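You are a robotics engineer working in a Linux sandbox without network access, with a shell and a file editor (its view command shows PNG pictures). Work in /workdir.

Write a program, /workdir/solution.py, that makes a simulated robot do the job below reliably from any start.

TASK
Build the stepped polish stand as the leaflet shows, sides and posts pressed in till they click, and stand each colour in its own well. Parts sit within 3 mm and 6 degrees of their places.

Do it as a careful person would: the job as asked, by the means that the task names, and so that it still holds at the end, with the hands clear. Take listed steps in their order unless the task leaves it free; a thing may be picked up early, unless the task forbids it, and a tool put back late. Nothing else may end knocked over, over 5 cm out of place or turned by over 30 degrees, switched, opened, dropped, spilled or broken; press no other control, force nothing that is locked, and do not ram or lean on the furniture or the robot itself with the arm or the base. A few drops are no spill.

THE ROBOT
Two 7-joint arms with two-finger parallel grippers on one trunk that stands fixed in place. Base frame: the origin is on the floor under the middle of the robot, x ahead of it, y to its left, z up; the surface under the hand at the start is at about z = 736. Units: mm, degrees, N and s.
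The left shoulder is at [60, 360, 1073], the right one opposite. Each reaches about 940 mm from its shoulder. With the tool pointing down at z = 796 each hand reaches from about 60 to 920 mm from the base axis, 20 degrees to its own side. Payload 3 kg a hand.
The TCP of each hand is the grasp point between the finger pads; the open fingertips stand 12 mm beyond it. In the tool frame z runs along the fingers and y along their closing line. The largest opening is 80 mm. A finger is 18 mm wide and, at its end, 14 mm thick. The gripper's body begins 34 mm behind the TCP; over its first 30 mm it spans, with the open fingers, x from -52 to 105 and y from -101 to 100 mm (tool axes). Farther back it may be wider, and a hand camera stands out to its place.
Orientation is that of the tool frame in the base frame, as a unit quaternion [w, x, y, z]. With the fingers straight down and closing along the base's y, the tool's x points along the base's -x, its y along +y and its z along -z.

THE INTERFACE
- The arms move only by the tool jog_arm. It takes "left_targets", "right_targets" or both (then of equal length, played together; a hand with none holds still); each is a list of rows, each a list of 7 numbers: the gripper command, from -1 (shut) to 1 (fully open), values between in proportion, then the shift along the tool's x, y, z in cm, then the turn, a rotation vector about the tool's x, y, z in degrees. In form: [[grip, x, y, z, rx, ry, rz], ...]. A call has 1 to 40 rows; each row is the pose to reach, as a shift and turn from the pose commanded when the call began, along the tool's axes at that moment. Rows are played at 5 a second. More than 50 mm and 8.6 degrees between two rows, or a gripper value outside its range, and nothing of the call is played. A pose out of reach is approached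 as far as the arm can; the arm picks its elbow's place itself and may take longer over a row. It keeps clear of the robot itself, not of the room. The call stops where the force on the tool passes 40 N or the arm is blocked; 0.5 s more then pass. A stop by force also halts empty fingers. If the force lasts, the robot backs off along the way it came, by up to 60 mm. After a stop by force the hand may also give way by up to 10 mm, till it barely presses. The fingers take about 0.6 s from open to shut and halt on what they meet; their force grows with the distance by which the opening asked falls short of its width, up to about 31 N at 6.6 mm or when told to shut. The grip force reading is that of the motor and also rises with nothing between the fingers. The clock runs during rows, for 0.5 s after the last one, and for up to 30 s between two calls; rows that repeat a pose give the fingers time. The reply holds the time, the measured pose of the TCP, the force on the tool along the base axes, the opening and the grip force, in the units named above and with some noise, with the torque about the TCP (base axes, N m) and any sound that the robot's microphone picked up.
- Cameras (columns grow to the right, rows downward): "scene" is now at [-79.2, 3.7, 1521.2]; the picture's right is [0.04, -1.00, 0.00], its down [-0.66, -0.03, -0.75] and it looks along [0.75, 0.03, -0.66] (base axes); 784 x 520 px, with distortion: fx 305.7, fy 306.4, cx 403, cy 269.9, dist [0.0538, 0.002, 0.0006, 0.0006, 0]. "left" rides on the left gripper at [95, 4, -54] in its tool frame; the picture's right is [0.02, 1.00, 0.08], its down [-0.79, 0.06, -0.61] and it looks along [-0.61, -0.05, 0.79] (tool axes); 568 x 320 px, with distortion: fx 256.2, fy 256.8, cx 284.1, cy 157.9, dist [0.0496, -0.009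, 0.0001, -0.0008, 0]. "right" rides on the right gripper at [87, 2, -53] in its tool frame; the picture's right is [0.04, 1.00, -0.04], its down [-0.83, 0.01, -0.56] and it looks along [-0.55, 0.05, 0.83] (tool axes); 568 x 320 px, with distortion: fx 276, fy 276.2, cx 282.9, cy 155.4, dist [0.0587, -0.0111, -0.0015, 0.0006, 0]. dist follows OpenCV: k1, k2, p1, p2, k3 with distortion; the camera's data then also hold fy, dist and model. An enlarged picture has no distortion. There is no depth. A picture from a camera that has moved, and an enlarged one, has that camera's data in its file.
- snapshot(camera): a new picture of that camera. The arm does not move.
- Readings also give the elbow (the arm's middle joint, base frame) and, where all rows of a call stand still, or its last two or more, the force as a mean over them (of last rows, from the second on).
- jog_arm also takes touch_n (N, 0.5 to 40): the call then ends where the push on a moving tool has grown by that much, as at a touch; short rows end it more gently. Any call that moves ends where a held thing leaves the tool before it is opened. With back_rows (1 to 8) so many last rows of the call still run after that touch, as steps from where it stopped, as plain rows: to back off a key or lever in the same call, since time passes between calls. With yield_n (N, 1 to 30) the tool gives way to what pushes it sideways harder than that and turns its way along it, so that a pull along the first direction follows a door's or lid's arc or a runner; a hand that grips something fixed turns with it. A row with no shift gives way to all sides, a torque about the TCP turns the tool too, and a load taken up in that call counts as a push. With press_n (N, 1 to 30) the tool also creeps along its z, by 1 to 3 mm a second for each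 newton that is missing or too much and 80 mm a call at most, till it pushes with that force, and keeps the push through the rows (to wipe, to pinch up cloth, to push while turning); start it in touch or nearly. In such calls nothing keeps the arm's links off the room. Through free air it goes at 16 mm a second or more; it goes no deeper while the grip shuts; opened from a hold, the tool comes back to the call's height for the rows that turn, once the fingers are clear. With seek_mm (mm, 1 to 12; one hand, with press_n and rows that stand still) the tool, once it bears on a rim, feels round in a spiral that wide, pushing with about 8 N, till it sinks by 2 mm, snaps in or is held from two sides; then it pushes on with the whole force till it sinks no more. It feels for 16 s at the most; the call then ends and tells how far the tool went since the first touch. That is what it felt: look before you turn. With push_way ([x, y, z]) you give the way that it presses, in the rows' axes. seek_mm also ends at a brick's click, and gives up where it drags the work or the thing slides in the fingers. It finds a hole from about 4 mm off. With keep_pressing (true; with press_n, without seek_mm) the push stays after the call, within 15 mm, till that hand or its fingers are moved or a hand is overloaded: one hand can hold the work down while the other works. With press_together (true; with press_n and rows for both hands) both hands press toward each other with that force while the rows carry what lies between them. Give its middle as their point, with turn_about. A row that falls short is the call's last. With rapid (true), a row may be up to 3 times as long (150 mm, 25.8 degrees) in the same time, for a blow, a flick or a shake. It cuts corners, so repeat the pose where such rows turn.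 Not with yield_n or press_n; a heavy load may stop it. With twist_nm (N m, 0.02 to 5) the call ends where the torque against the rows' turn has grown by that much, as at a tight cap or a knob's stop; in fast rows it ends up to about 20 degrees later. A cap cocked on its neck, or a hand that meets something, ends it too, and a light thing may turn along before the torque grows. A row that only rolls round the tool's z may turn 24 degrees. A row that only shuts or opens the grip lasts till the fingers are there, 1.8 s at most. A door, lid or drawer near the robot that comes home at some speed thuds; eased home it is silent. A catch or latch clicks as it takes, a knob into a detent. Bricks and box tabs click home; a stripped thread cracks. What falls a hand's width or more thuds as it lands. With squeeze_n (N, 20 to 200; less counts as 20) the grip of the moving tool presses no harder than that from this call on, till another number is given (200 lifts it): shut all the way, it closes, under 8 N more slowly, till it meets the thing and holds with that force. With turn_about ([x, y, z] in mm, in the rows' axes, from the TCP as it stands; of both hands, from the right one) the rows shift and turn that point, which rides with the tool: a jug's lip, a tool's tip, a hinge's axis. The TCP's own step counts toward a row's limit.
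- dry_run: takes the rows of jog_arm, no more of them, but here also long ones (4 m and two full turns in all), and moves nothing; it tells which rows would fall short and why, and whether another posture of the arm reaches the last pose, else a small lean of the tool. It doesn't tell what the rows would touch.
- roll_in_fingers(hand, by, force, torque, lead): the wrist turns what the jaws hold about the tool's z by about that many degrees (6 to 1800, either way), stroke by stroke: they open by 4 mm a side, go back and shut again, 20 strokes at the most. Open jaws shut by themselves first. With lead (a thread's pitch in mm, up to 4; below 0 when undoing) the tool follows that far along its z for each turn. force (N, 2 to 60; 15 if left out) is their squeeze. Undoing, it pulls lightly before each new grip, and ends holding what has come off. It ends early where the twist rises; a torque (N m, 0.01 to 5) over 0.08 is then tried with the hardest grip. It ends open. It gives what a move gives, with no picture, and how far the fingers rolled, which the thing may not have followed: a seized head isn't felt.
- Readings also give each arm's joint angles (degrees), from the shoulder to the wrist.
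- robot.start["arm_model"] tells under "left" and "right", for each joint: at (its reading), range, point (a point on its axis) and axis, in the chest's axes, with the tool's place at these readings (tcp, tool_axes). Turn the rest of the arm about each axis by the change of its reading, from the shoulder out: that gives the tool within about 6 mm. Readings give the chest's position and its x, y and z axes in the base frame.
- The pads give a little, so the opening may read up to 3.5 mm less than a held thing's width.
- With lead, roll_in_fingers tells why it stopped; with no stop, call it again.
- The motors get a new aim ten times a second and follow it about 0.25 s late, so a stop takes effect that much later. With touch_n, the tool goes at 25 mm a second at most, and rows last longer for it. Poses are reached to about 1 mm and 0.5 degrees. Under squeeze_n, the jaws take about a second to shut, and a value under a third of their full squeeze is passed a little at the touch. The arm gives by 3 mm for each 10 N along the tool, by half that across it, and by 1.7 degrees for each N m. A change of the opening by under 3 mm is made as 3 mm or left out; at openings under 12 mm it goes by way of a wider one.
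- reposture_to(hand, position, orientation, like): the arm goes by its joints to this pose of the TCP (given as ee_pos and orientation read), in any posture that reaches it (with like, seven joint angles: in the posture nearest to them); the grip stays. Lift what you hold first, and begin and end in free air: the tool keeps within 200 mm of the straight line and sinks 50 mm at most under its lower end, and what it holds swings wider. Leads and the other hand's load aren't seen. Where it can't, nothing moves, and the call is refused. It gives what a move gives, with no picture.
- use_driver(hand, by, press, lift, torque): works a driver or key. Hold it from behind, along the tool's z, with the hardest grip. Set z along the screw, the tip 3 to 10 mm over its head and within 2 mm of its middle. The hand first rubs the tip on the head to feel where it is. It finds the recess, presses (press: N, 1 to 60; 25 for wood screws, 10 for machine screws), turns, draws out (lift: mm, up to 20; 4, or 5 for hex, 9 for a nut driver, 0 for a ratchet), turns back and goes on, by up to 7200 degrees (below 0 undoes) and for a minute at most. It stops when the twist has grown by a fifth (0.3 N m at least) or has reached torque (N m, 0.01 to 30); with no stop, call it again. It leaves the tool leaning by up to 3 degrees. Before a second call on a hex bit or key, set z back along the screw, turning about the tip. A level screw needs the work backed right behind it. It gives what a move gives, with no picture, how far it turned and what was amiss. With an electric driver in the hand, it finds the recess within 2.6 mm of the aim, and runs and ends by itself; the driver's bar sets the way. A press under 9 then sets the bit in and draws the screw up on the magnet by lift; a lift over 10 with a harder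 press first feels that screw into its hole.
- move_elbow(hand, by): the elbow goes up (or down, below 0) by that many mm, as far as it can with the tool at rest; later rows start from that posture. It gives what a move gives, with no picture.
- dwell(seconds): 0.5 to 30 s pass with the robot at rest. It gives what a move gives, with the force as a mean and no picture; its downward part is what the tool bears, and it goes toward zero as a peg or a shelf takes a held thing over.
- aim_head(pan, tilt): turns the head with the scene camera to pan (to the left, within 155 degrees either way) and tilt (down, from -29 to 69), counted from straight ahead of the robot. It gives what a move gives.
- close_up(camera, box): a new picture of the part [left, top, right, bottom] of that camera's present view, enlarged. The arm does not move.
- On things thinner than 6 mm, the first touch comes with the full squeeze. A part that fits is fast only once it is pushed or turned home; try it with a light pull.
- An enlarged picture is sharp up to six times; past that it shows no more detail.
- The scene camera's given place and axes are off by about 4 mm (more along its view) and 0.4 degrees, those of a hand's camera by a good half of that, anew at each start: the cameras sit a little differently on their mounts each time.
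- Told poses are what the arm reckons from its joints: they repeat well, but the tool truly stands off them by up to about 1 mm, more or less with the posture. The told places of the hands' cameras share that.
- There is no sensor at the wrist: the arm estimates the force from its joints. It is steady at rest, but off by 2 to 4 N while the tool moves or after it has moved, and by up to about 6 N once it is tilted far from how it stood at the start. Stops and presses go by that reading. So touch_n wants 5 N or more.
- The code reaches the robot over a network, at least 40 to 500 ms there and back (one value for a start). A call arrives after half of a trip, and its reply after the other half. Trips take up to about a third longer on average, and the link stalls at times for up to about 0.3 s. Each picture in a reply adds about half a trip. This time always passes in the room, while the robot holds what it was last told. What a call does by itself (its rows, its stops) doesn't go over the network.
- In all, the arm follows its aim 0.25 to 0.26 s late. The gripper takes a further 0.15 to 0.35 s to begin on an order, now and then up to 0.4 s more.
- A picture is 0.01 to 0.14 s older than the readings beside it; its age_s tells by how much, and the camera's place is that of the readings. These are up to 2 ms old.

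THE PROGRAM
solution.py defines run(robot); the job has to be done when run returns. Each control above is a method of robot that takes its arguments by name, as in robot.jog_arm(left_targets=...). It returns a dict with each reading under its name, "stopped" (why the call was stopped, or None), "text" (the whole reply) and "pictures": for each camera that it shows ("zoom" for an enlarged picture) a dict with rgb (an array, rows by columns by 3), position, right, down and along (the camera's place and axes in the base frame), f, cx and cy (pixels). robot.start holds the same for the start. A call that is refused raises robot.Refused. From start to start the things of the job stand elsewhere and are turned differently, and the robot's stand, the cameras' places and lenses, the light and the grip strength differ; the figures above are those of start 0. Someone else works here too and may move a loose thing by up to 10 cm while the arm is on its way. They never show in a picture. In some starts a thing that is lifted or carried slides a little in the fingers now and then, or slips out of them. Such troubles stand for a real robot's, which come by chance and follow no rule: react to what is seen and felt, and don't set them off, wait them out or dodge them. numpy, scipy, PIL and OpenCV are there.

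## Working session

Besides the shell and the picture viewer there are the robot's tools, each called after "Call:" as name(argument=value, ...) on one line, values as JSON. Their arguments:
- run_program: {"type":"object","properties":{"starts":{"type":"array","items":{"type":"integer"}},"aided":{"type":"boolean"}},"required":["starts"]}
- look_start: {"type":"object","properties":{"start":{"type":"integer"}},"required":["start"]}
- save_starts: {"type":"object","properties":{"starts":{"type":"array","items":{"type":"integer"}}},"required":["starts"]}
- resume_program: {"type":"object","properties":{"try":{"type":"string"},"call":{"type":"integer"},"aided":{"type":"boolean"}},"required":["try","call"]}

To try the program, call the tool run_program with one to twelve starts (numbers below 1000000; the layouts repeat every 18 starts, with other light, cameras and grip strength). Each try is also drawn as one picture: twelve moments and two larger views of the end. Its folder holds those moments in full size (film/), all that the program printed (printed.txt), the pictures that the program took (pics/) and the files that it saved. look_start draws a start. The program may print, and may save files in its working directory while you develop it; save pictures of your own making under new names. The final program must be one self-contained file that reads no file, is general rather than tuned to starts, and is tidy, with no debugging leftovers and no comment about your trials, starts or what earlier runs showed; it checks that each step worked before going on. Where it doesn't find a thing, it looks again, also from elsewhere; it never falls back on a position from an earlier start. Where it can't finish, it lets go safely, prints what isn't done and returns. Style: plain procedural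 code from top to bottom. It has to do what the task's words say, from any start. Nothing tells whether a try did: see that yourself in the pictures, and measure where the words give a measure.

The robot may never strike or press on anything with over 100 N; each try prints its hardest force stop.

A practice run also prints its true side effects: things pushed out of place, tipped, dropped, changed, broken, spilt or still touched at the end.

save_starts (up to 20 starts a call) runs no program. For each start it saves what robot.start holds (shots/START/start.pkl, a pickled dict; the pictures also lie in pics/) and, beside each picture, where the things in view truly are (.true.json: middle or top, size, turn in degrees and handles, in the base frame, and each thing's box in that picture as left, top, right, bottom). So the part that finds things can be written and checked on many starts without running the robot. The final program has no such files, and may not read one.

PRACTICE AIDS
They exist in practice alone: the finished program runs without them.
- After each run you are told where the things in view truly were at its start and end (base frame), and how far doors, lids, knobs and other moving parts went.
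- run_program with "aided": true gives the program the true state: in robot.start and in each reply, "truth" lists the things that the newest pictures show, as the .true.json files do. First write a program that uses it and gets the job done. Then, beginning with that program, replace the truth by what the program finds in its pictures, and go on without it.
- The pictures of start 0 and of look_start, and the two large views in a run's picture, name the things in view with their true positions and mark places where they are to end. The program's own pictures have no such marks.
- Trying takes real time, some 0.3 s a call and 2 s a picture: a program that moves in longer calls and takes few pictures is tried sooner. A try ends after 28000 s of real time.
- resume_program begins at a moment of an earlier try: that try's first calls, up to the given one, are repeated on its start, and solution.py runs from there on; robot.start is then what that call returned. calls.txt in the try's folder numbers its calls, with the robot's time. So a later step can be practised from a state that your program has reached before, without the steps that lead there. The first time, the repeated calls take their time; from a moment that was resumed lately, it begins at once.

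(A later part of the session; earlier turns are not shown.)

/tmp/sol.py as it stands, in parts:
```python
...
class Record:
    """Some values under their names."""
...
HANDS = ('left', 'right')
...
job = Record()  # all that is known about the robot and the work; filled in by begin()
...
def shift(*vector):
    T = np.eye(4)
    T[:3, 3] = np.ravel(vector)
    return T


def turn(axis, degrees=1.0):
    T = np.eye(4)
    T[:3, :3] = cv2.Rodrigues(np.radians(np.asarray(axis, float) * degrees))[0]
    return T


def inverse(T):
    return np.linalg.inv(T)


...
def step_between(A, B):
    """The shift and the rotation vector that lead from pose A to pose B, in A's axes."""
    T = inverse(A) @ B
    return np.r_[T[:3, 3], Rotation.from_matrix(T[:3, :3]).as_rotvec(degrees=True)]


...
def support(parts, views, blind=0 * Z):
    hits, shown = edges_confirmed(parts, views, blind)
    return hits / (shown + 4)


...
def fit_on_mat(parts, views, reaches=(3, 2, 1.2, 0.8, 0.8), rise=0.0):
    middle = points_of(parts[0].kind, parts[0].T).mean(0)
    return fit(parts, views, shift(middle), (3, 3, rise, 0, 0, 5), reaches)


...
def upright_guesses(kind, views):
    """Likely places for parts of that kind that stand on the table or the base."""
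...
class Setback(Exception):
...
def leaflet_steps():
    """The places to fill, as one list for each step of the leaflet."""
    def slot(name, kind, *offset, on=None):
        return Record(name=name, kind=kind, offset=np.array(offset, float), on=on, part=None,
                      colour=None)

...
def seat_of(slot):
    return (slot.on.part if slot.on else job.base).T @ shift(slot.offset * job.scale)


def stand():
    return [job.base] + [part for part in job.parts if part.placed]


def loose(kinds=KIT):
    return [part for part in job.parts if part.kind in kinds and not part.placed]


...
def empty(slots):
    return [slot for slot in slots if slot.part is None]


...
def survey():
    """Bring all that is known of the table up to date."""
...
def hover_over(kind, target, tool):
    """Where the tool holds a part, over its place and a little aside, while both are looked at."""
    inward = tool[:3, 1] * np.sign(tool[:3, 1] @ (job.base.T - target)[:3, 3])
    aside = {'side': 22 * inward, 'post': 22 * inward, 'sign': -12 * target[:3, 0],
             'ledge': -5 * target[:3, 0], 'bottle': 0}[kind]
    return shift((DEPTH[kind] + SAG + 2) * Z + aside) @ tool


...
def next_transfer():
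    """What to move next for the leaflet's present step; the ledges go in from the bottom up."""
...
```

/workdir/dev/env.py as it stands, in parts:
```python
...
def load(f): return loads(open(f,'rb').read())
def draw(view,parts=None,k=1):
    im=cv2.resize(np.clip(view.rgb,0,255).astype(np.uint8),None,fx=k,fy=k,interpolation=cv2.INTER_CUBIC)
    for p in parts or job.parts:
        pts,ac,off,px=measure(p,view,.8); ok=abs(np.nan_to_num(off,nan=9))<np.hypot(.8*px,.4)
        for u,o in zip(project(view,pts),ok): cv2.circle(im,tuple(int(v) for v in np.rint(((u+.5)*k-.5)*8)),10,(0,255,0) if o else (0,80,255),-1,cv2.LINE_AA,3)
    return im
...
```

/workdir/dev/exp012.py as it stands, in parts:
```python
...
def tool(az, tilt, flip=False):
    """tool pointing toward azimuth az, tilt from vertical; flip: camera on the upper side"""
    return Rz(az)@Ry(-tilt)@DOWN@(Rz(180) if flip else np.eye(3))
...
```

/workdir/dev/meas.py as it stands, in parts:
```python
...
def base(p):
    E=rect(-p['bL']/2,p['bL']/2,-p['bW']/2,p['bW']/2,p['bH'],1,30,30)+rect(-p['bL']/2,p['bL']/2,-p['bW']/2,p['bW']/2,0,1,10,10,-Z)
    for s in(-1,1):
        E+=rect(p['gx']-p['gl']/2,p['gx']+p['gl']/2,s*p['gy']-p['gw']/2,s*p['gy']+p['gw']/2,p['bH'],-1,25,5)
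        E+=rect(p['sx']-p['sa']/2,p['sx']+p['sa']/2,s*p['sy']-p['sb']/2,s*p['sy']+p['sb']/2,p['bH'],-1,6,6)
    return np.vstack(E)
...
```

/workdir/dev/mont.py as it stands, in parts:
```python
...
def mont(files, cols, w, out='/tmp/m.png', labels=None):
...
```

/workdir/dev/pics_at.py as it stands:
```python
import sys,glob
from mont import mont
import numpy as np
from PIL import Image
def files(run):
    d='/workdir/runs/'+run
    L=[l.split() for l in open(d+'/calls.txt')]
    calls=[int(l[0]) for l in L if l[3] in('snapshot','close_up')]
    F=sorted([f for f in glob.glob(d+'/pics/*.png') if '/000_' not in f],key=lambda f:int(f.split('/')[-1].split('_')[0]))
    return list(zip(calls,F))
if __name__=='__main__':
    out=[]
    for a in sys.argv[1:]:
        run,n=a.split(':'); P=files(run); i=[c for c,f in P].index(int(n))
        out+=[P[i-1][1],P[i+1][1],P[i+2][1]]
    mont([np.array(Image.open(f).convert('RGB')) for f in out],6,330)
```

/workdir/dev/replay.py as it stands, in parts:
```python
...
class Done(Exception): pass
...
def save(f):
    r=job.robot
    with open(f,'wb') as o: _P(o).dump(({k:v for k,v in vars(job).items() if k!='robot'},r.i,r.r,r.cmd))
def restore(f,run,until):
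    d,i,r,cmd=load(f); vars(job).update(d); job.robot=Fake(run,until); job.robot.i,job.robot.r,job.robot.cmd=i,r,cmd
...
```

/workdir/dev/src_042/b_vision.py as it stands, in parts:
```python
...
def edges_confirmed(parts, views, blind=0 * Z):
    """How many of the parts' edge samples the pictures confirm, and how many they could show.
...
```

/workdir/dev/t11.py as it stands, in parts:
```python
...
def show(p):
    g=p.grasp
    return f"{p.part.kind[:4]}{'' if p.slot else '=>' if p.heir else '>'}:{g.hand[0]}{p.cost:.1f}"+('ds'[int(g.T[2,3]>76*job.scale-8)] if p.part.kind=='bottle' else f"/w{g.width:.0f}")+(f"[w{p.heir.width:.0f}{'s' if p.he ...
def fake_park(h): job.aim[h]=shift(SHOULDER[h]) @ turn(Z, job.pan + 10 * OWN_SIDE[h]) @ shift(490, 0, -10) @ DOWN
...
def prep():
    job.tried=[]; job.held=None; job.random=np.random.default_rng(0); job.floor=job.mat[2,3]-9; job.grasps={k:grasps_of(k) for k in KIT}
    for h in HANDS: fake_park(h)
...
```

View /tmp/m.png

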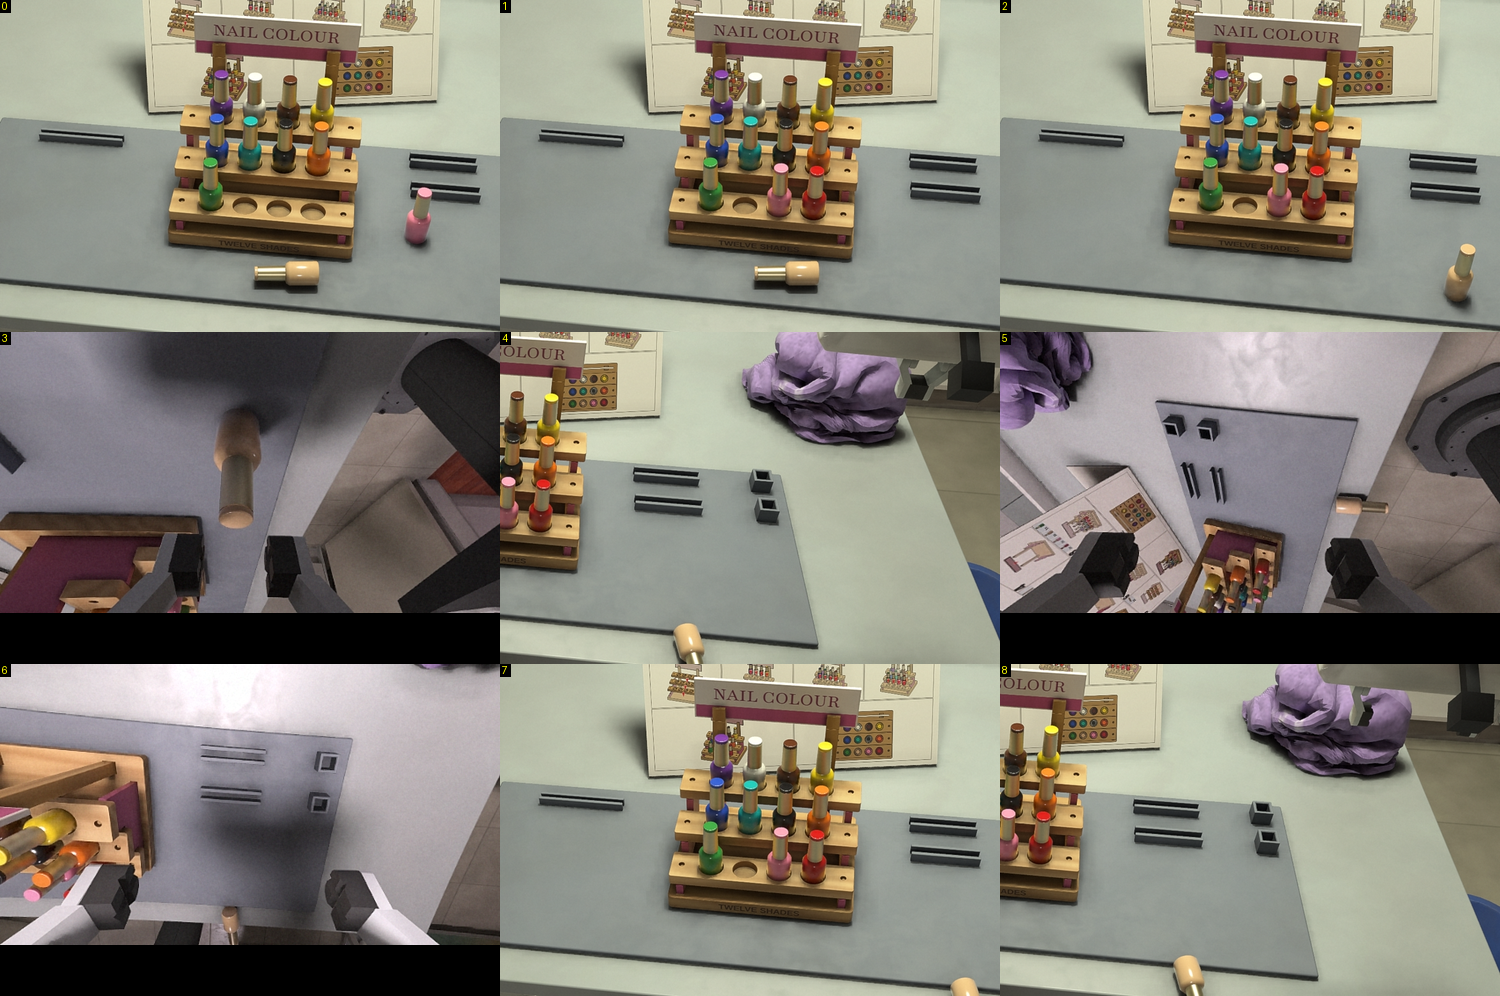

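```bash
cd /workdir/dev; ls /tmp/rp_042_start631*; mkdir -p jobs/rp; cp /tmp/rp_042_start631_440.pkl /tmp/s635.pkl /tmp/rp_042_start635_180.pkl jobs/rp/; cat > t92.py <<'E'
from replay import *
restore('jobs/rp/rp_042_start631_440.pkl','042_start631',2000)
R=job.robot
B=loose(['bottle']); E=[s for s in empty(job.slots) if s.name!='bottle 2 of the bottom ledge']
for s,b in zip(E,B): s.part=b; b.placed=True; s.filled_at=1; b.T=seat_of(s)
job.parts.remove(B[-1])
R.i=[c for c,f in R.P].index(856); save('jobs/rp/s631.pkl')
V=[]; F=env.find
def find_(k,v,f): V[:]=v; F(k,v,f)
env.find=find_
survey()
for b in loose(): print(step_between(job.mat,b.T),b.T[:3,3],b.colour,[np.round(edges_confirmed([b],[v])) for v in V])
mont([draw(v,loose() or [job.base],1) for v in V],3,500)
E
OMP_NUM_THREADS=1 python3 t92.py 2>&1 | tail -22 | cut -c1-400; sed -n '/^def edges_confirmed/,/^def fit(/p;/^def refit/,/^def shifted/p' src/b_vision.py
```

```text
/tmp/rp_042_start631_183.pkl
/tmp/rp_042_start631_211.pkl
/tmp/rp_042_start631_241.pkl
/tmp/rp_042_start631_273.pkl
/tmp/rp_042_start631_299.pkl
/tmp/rp_042_start631_32.pkl
/tmp/rp_042_start631_320.pkl
/tmp/rp_042_start631_345.pkl
/tmp/rp_042_start631_368.pkl
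/tmp/rp_042_start631_389.pkl
/tmp/rp_042_start631_416.pkl
/tmp/rp_042_start631_440.pkl
/tmp/rp_042_start631_481.pkl
/tmp/rp_042_start631_504.pkl
/tmp/rp_042_start631_520.pkl
/tmp/rp_042_start631_536.pkl
/tmp/rp_042_start631_551.pkl
/tmp/rp_042_start631_57.pkl
/tmp/rp_042_start631_89.pkl
/tmp/rp_042_start631_end.pkl
Traceback (most recent call last):
  File "/workdir/dev/t92.py", line 11, in <module>
    survey()
    ~~~~~~^^
  File "/tmp/sol.py", line 1415, in survey
    search(views)
    ~~~~~~^^^^^^^
  File "/tmp/sol.py", line 1404, in search
    views = views + [look_at(hand, on_mat(x, y * OWN_SIDE[hand]), roll, 260) for hand in HANDS
                     ~~~~~~~^^^^^^^^^^^^^^^^^^^^^^^^^^^^^^^^^^^^^^^^^^^^^^^^
  File "/tmp/sol.py", line 1291, in look_at
    return snapshot(hand)
  File "/tmp/sol.py", line 362, in snapshot
    return make_view(camera, job.robot.snapshot(camera=camera)['pictures'][camera])
                             ~~~~~~~~~~~~~~~~~~^^^^^^^^^^^^^^^
  File "/workdir/dev/replay.py", line 43, in snapshot
    def snapshot(s,camera): return s.pic(camera)
                                   ~~~~~^^^^^^^^
  File "/workdir/dev/replay.py", line 35, in pic
    if got=='zoom': raise Setback('replay')
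                    ^^^^^^^^^^^^^^^^^^^^^^^
env.Setback: replay
def edges_confirmed(parts, views, blind=0 * Z):
    """How many of the parts' edge samples the pictures confirm, and how many they could show.

    A sample counts the less, the more its edge lies across the blind direction.
    """
    hits = shown = 0
    for part, view in itertools.product(parts, views):
        _, across, offset, pixel = measure(part, view, 0.8)
        weight = np.sqrt(1.001 - (across @ blind) ** 2)
        hits += weight[abs(np.nan_to_num(offset, nan=9)) < np.hypot(0.8 * pixel, 0.4)].sum()
        shown += weight.sum()
    return hits, shown


def support(parts, views, blind=0 * Z):
    hits, shown = edges_confirmed(parts, views, blind)
    return hits / (shown + 4)


def refuted(parts, views, share=0.5):
    """Whether clearly less than that share of the parts' visible edges is in the pictures."""
    hits, shown = edges_confirmed(parts, views)
    return hits + 4 < share * shown


def fit(parts, views, frame, spread, reaches=(3, 2, 1.2, 0.8, 0.8)):
def refit(parts, views, rise=0.0):
    """Fit known parts anew, as one; they may stand some millimetres off. Gives the support."""
    kind, known, results = parts[0].kind, parts[0].T, []
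    near = shifted(known, (7.5, 7.5, 0), 1.5)
    others = (T for view in views if in_picture(view, project(view, points_of(kind, known))).any()
              for T in best_poses(kind, near, view, 1.2, 3))
    for start in itertools.chain([known], others):
        carry_along(parts, start)
        score = fit_on_mat(parts, views, rise=rise)
        results.append((score - 0.01 * apart(known, parts[0].T)[0], parts[0].T))
        if score > 0.85:
            break
    score, T = max(results, key=lambda result: result[0])
    carry_along(parts, T)
    return score


def is_gone(part, views):
    """Whether a loose part has left its place; the head's camera follows a small, clear shift."""
    known = part.T
    score, gone = refit([part], views), refuted([part], views)
    if views[0].camera in HANDS or score < 0.7 or apart(known, part.T)[0] < 2.5:
        part.T = known
    if gone or part.T is not known: note('   weak' if gone else '   follow', part.kind, known[:3, 3], score, (part.T - known)[:3, 3])  #D
    return gone


def shifted(T, spans, spacing):
```

View /tmp/m.png

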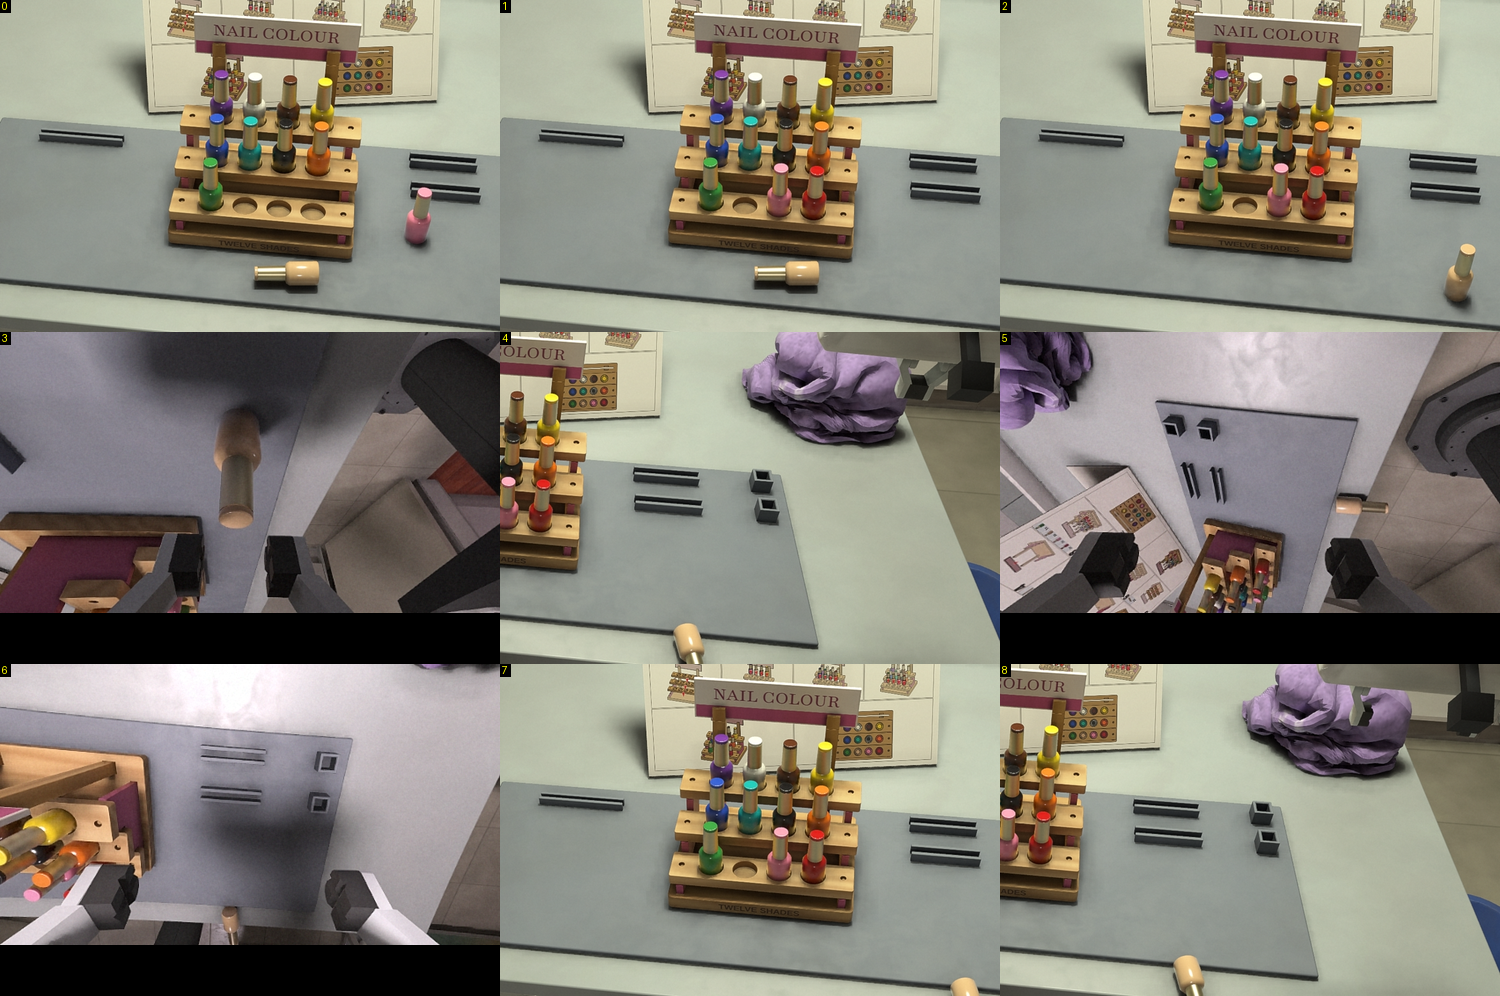

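```bash
cd /workdir/dev; cat > t92.py <<'E'
from replay import *
restore('jobs/rp/s631.pkl','042_start631',2000)
V=[]; F=env.find
def find_(k,v,f): V[:]=v; raise Done()
env.find=find_
try: survey()
except Done: pass
G=sorted(upright_guesses('bottle',V),key=lambda g:-fit_on_mat([g],V,(0.8,)))[:5]
for b in G: print(round(support([b],V),2),step_between(job.mat,b.T)[:3],[np.round(edges_confirmed([b],[v])) for v in V])
mont([draw(v,G[:3],1) for v in V],3,500)
E
OMP_NUM_THREADS=1 python3 t92.py 2>&1 | tail -6 | cut -c1-400
```

```text
[867] right off [1.7 0.1]
0.6 [ 35.2  -58.89  19.37] [array([0., 0.]), array([0., 0.]), array([0., 0.]), array([0., 0.]), array([4., 4.]), array([0., 0.]), array([ 8., 12.])]
0.55 [ 62.33 -91.02  19.37] [array([ 9., 10.]), array([ 9., 10.]), array([0., 0.]), array([0., 0.]), array([10., 21.]), array([16., 36.]), array([33., 58.])]
0.55 [ 43.12 -19.18  19.37] [array([0., 0.]), array([0., 0.]), array([0., 0.]), array([3., 7.]), array([2., 2.]), array([4., 4.]), array([3., 5.])]
0.45 [215.58  88.43  -0.  ] [array([3., 3.]), array([0., 0.]), array([3., 3.]), array([10., 15.]), array([12., 15.]), array([ 2., 26.]), array([0., 0.])]
0.42 [ 59.35 -47.69  19.37] [array([1., 5.]), array([0., 5.]), array([0., 0.]), array([0., 2.]), array([22., 41.]), array([4., 7.]), array([ 5., 12.])]
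```

View /tmp/m.png

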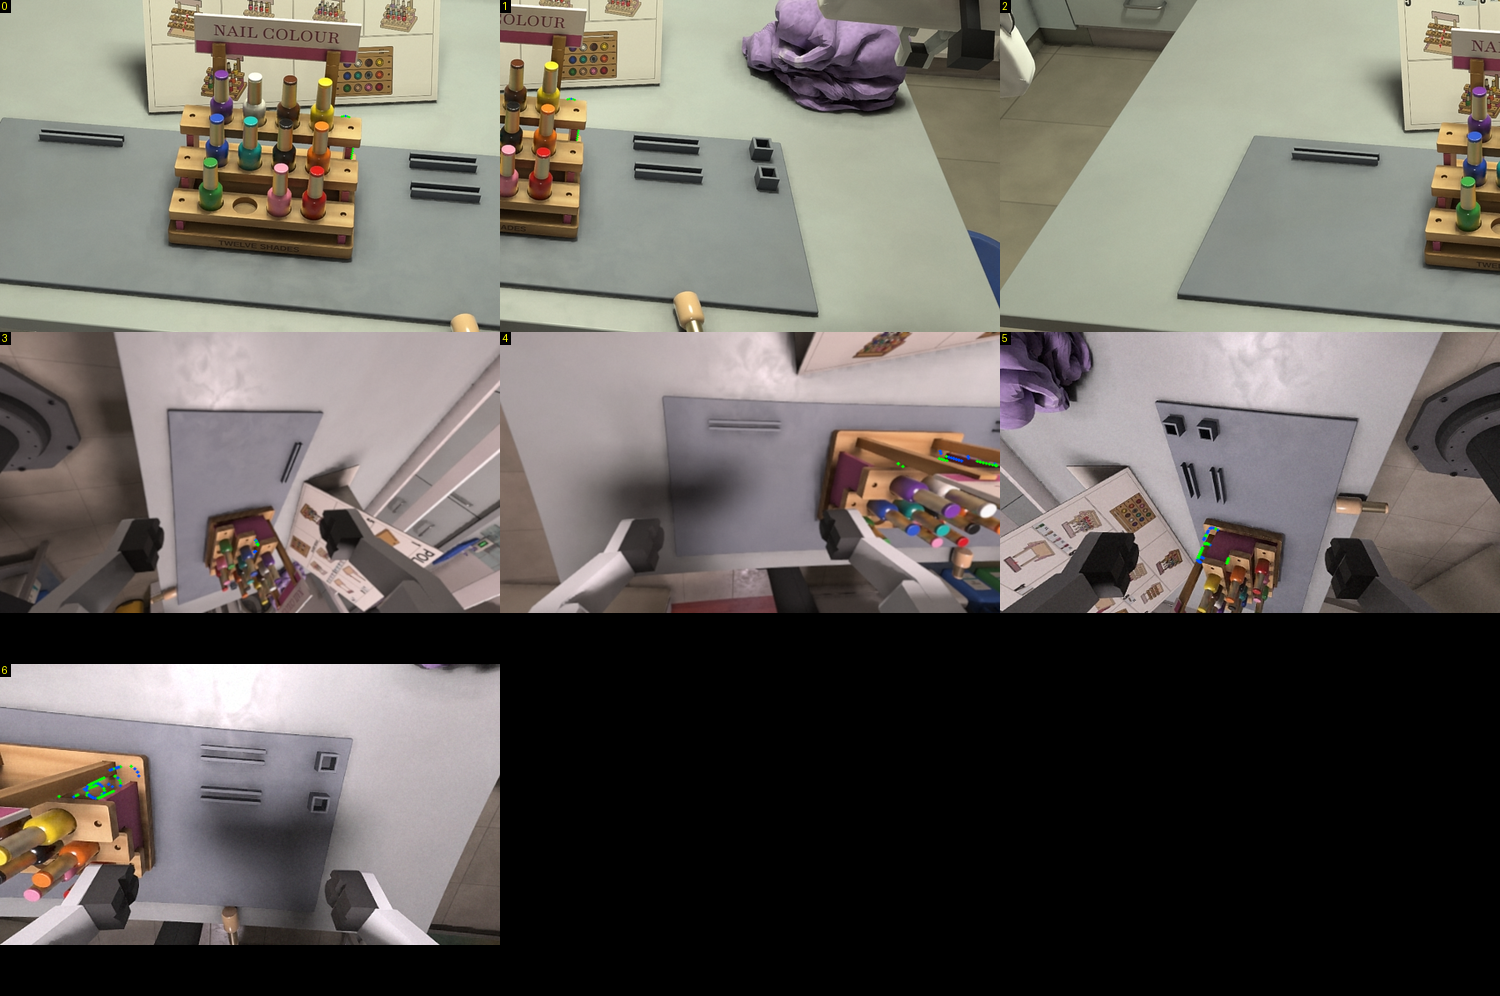

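```bash
cd /workdir/dev; cat > t93.py <<'E'
"""held-state coverage: at seat transfers of the nominal plan, fork with a misfit (+slip) and see whether the planner gets the place filled"""
from t11 import *
import copy
def step(p):
    p.part.T=p.target; job.aim[p.grasp.hand]=p.way_out@p.target@p.put.spin@p.grasp.T; job.held=None
    if p.heir:
        fake_park(p.grasp.hand); job.aim[p.heir.hand]=p.target@p.heir.T; job.held=Record(**dict(vars(p.heir),part=p.part))
    if p.slot: p.slot.part=p.part; p.part.placed=True
def fork(p,down,ang):
    G=job.grasps; keep=dict(vars(job)); job.grasps=None
    d,q=copy.deepcopy((dict(vars(job)),p)); vars(job).update(d); job.grasps=G
    g=q.grasp; tool=hover_over(q.part.kind,q.target,q.target@q.put.spin@g.T); job.aim[g.hand]=tool
    q.part.T=tool@shift(down*tool[2,:3]*(-1,0,-1))@turn(Y,ang)@inverse(g.T)
    job.held=Record(**dict(vars(g),part=q.part,T=inverse(q.part.T)@tool,seats=False)); out=[]; n0=len(stand()); fails=0; t=time.time()
    while len(stand())==n0 and len(out)<7 and fails<3:
        try: r=next_transfer(); out.append(show(r)); step(r)
        except Setback:
            out.append('fail'+('(held)' if job.held else '')); fails+=1
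            for h in HANDS: fake_park(h)
            if job.held: job.held.part.T=job.aim[job.held.hand]@inverse(job.held.T)
    print('  ','ok ' if len(stand())>n0 else 'BAD',p.slot.name,show(p),(down,ang),' '.join(out),'%.0fs'%(time.time()-t),flush=True)
    vars(job).update(keep)
for st in sys.argv[1:]:
    vars(job).update(load(f"jobs/job{st}.pkl")); job.mat=job.base.T; prep(); job.attempts=[20]; print('==',st,flush=True)
    job.steps=leaflet_steps(); job.slots=sum(job.steps,[])
    rng=np.random.default_rng(int(st)); C=rng.uniform(20,200,(12,3))
    for x,c in zip(job.slots[8:],C): x.colour=c
    for x,c in zip(loose(['bottle']),rng.permutation(C)): x.colour=c
    while empty(job.slots):
        p=next_transfer(); n=len(stand())
        if p.slot and (n<10 or n==13+int(st)%8):
            V=[(0,0),(14,0),(5,29),(5,-29),(3,6)] if p.part.kind=='bottle' else [(-2.5,0),(0,0),(2.5,5),(2.5,-5),(4,20),(4,-20)]
            fork(p,*V[rng.integers(len(V))])
        step(p)
E
export OMP_NUM_THREADS=1; (SRC=src_042 timeout 560 python3 t93.py 0 2 4 6 8 > /tmp/h0.txt 2>&1 &); SRC=src_042 timeout 560 python3 t93.py 1 3 5 7 9 > /tmp/h1.txt 2>&1; cat /tmp/h0.txt /tmp/h1.txt | cut -c1-170
```

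```text
== 0
   ok  left side side:r2.9/w8 (4, 20) side>:r1.7/w8 side:l0.8/w8 4s
   ok  right side side:r1.3/w8 (2.5, -5) side>:r1.8/w8 side:r1.3/w8 2s
   ok  left post post:r2.8/w15 (2.5, -5) post>:r1.3/w15 post:l0.7/w15 3s
   ok  right post post:r1.1/w15 (2.5, 5) post>:r1.4/w15 post:r1.0/w15 3s
   ok  sign sign:l3.3/w5 (4, 20) sign=>:l3.7/w5[w5s] sign:r3.2/w5 1s
   ok  bottom ledge ledg:l0.9/w41 (2.5, 5) ledg>:l1.3/w41 ledg:l0.9/w41 4s
   ok  middle ledge ledg:l1.8/w17 (0, 0) ledg>:l2.7/w17 ledg:l1.8/w17 2s
   ok  top ledge ledg:l5.1/w41 (4, -20) ledg=>:l3.6/w41[w41s] ledg:r3.1/w41 4s
   ok  bottle 1 of the top ledge bott:l1.8d (14, 0) bott>:l1.8s bott:l1.3d 5s
   ok  bottle 1 of the middle ledge bott:r1.3d (14, 0) bott>:r1.1s bott:l0.8d 18s
== 2
   ok  left side side:r3.9/w9 (2.5, 5) side>:r1.7/w9 side:l0.9/w9 4s
   ok  right side side:r5.0/w9 (-2.5, 0) side>:r2.3/w9 side:r1.5/w9 3s
   ok  left post post:r4.8/w15 (4, 20) post>:r1.0/w15 post:l0.6/w15 3s
   ok  right post post:r2.0/w15 (2.5, -5) post>:r1.2/w15 post:r0.9/w15 3s
   ok  sign sign:l1.7/w5 (2.5, 5) sign>:l1.8/w5 sign:l1.6/w5 5s
   ok  bottom ledge ledg:l0.8/w42 (4, 20) ledg>:l3.0/w42 ledg:l0.9/w42 4s
   ok  middle ledge ledg:l1.7/w17 (2.5, -5) ledg>:l2.5/w17 ledg:l1.7/w17 3s
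   ok  top ledge ledg:l5.0/w42 (-2.5, 0) ledg=>:l3.4/w42[w42s] ledg:r2.9/w42 3s
   ok  bottle 1 of the top ledge bott:r2.4d (14, 0) bott>:r1.8s bott:l1.3d 12s
   ok  bottle 3 of the middle ledge bott:r2.4d (14, 0) bott>:r2.3s bott:r2.1d 8s
== 4
   ok  left side side:r2.8/w8 (0, 0) side>:r1.4/w8 side:r0.7/w8 3s
   ok  right side side:r1.3/w8 (2.5, -5) side>:r1.7/w8 side:r1.3/w8 3s
   ok  left post post:r0.8/w15 (2.5, 5) post>:r1.1/w15 post:r0.8/w15 3s
   ok  right post post:r0.5/w15 (2.5, 5) post>:r0.7/w15 post:r0.5/w15 2s
   ok  sign sign:r0.9/w5 (2.5, 5) sign>:r1.1/w5 sign:r0.9/w5 4s
   ok  bottom ledge ledg:l1.1/w41 (4, -20) ledg>:l1.3/w41 ledg:r0.8/w41 5s
   ok  middle ledge ledg:l2.7/w17 (0, 0) ledg>:l2.9/w17 ledg:r1.7/w17 3s
   ok  top ledge ledg:l6.1/w41 (4, -20) ledg=>:l3.4/w41[w41s] ledg:r2.8/w41 3s
   ok  bottle 1 of the top ledge bott:l4.5s (14, 0) bott>:l3.0s bott:l1.3d 5s
   ok  bottle 1 of the bottom ledge bott:r1.3d (3, 6) bott>:r1.0d bott:l0.8d 11s
== 6
   ok  left side side:r3.3/w9 (4, 20) side>:r1.4/w9 side:r0.7/w9 3s
   BAD right side side:r1.2/w9 (4, 20) fail(held) fail(held) fail(held) 11s
   ok  left post post:r0.8/w15 (4, 20) post>:r1.1/w15 post:r0.8/w15 2s
   ok  right post post:r0.5/w15 (4, -20) post>:r0.7/w15 post:r0.5/w15 2s
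   ok  sign sign:r2.1/w5 (0, 0) sign>:r2.5/w5 sign:r1.1/w5 4s
   BAD bottom ledge ledg:l2.1/w42 (-2.5, 0) fail(held) fail(held) fail(held) 6s
   BAD middle ledge ledg:l3.9/w17 (4, 20) fail(held) fail(held) fail(held) 5s
   ok  top ledge ledg:r5.6/w17 (0, 0) ledg>:r7.3/w17 ledg:r5.6/w17 2s
   ok  bottle 1 of the top ledge bott:l4.3d (5, -29) bott>:l1.7d bott:r1.3d 5s
   ok  bottle 3 of the bottom ledge bott:r2.3d (5, -29) bott>:r2.3d bott:r2.0d 10s
== 8
   ok  left side side:l3.4/w8 (4, 20) side>:l1.6/w8 side:l0.9/w8 2s
   ok  right side side:l2.5/w8 (2.5, 5) side>:l1.9/w8 side:l1.2/w8 2s
   ok  left post post:l1.1/w15 (4, -20) post>:l0.8/w15 post:l0.4/w15 4s
   ok  right post post:l2.9/w15 (4, -20) post>:l0.8/w15 post:l0.4/w15 3s
   ok  sign sign:l0.5/w5 (-2.5, 0) sign>:l0.7/w5 sign:l0.4/w5 3s
   BAD bottom ledge ledg:l0.9/w41 (-2.5, 0) fail(held) fail(held) fail(held) 4s
   ok  middle ledge ledg:l1.6/w17 (2.5, 5) ledg>:l2.8/w17 ledg:l1.6/w17 2s
   ok  top ledge ledg:l5.0/w41 (2.5, 5) ledg>:l7.1/w41 ledg:l5.0/w41 2s
   ok  bottle 1 of the top ledge bott:l6.1s (5, 29) bott>:l5.8s bott:l4.1d 5s
   ok  bottle 1 of the middle ledge bott:l1.3d (0, 0) bott>:l1.3d bott:l1.1d 7s
== 1
   ok  left side side:r2.3/w9 (2.5, -5) side>:r1.4/w9 side:r0.6/w9 3s
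   ok  right side side:r3.0/w9 (4, 20) side>:r2.0/w9 side:r1.3/w9 3s
   ok  left post post:r0.7/w15 (0, 0) post>:r1.0/w15 post:r0.7/w15 3s
   ok  right post post:r0.5/w15 (2.5, 5) post>:r0.7/w15 post:r0.5/w15 12s
   BAD sign sign:r2.1/w5 (4, -20) fail(held) fail(held) fail(held) 10s
   ok  bottom ledge ledg:l1.4/w43 (2.5, -5) ledg>:l1.5/w43 ledg:r0.9/w43 4s
   ok  middle ledge ledg:l3.1/w17 (2.5, -5) ledg>:l3.0/w17 ledg:r1.7/w17 2s
   ok  top ledge ledg:l6.9/w17 (4, 20) ledg=>:l6.2/w17[w43s] ledg:r4.1/w43 2s
   ok  bottle 1 of the top ledge bott:r4.2d (5, 29) bott>:r-4.6d bott:r1.8d 5s
   ok  bottle 2 of the middle ledge bott:r2.0d (3, 6) bott>:r2.2d bott:l2.0d 8s
== 3
   ok  left side side:l0.6/w9 (0, 0) side>:l0.9/w9 side:l0.6/w9 4s
   ok  right side side:r1.7/w9 (4, -20) side>:r2.2/w9 side:r1.7/w9 2s
   ok  left post post:r4.2/w16 (2.5, 5) post>:r1.1/w16 post:l0.6/w16 3s
   ok  right post post:r1.1/w16 (-2.5, 0) post>:r1.2/w16 post:r0.9/w16 3s
   ok  sign sign:l2.6/w5 (2.5, -5) sign>:l3.4/w5 sign:l2.4/w5 4s
   BAD bottom ledge ledg:l0.8/w44 (4, -20) fail(held) fail(held) fail(held) 6s
   ok  middle ledge ledg:l1.7/w17 (2.5, -5) ledg>:l2.5/w17 ledg:l1.7/w17 2s
   ok  top ledge ledg:l4.6/w17 (2.5, 5) ledg>:l6.4/w17 ledg:l4.2/w17 4s
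   ok  bottle 1 of the top ledge bott:l3.5d (3, 6) bott>:l1.6d bott:l1.2d 5s
   ok  bottle 4 of the middle ledge bott:r1.2d (5, 29) bott>:r2.4d bott:r1.2d 8s
== 5
   ok  left side side:r4.9/w9 (4, 20) side>:r1.4/w9 side:l0.7/w9 4s
   ok  right side side:r6.1/w9 (0, 0) side>:r2.1/w9 side:r1.3/w9 2s
   ok  left post post:r5.2/w16 (-2.5, 0) post>:r1.1/w16 post:l0.6/w16 3s
   ok  right post post:r1.1/w16 (0, 0) post>:r1.2/w16 post:r0.9/w16 3s
   ok  sign sign:l2.6/w5 (-2.5, 0) sign>:l3.2/w5 sign:l2.3/w5 3s
   BAD bottom ledge ledg:l0.8/w43 (4, 20) fail(held) fail(held) fail(held) 6s
   ok  middle ledge ledg:l1.7/w17 (2.5, -5) ledg>:l2.9/w17 ledg:l1.7/w17 2s
   ok  top ledge ledg:l5.0/w43 (2.5, -5) ledg>:l7.1/w43 ledg:l5.0/w43 2s
   ok  bottle 1 of the top ledge bott:l4.0d (14, 0) bott>:l1.7s bott:l1.2d 5s
   ok  bottle 2 of the bottom ledge bott:r2.0d (5, 29) bott>:r3.5d bott:r1.9d 15s
== 7
   ok  right side side:r5.1/w9 (4, -20) side>:r1.6/w9 side:l0.8/w9 5s
   BAD left side side:l0.8/w9 (4, 20) fail(held) fail(held) fail(held) 12s
   ok  right post post:r4.1/w15 (2.5, -5) post>:r0.8/w15 post:l0.4/w15 3s
   ok  left post post:l0.4/w15 (-2.5, 0) post>:l0.6/w15 post:l0.4/w15 3s
   BAD sign sign:l0.5/w5 (4, 20) fail(held) fail(held) fail(held) 7s
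   ok  bottom ledge ledg:l0.8/w42 (2.5, 5) ledg>:l2.4/w42 ledg:l0.8/w42 3s
   ok  middle ledge ledg:l1.6/w17 (-2.5, 0) ledg>:l2.6/w17 ledg:l1.6/w17 2s
   ok  top ledge ledg:l5.0/w42 (0, 0) ledg>:l7.1/w42 ledg:l5.0/w42 2s
   ok  bottle 1 of the top ledge bott:l5.4d (5, 29) bott>:l2.3d bott:l1.6d 5s
   ok  bottle 4 of the bottom ledge bott:r1.2d (5, -29) bott>:r1.5d bott:r1.2d 18s
== 9
   ok  left side side:r2.7/w9 (2.5, -5) side>:r1.5/w9 side:r0.7/w9 3s
   ok  right side side:r2.9/w9 (4, 20) side>:r2.3/w9 side:r1.6/w9 3s
   ok  left post post:r1.0/w15 (2.5, -5) post>:r1.2/w15 post:r0.9/w15 3s
   ok  right post post:r0.6/w15 (-2.5, 0) post>:r0.8/w15 post:r0.5/w15 3s
   ok  sign sign:r1.5/w5 (-2.5, 0) sign>:r1.7/w5 sign:r1.4/w5 4s
   BAD bottom ledge ledg:l1.0/w42 (4, -20) fail(held) fail(held) fail(held) 6s
   ok  middle ledge ledg:l2.6/w17 (4, 20) ledg>:l3.9/w17 ledg:r1.7/w17 2s
   ok  top ledge ledg:l5.8/w42 (4, 20) ledg>:l7.4/w42 ledg:l5.4/w42 2s
   ok  bottle 1 of the top ledge bott:r1.8d (3, 6) bott>:r1.9d bott:l1.2d 5s
   ok  bottle 2 of the middle ledge bott:r2.2d (14, 0) bott>:r2.3s bott:l2.0d 8s
```

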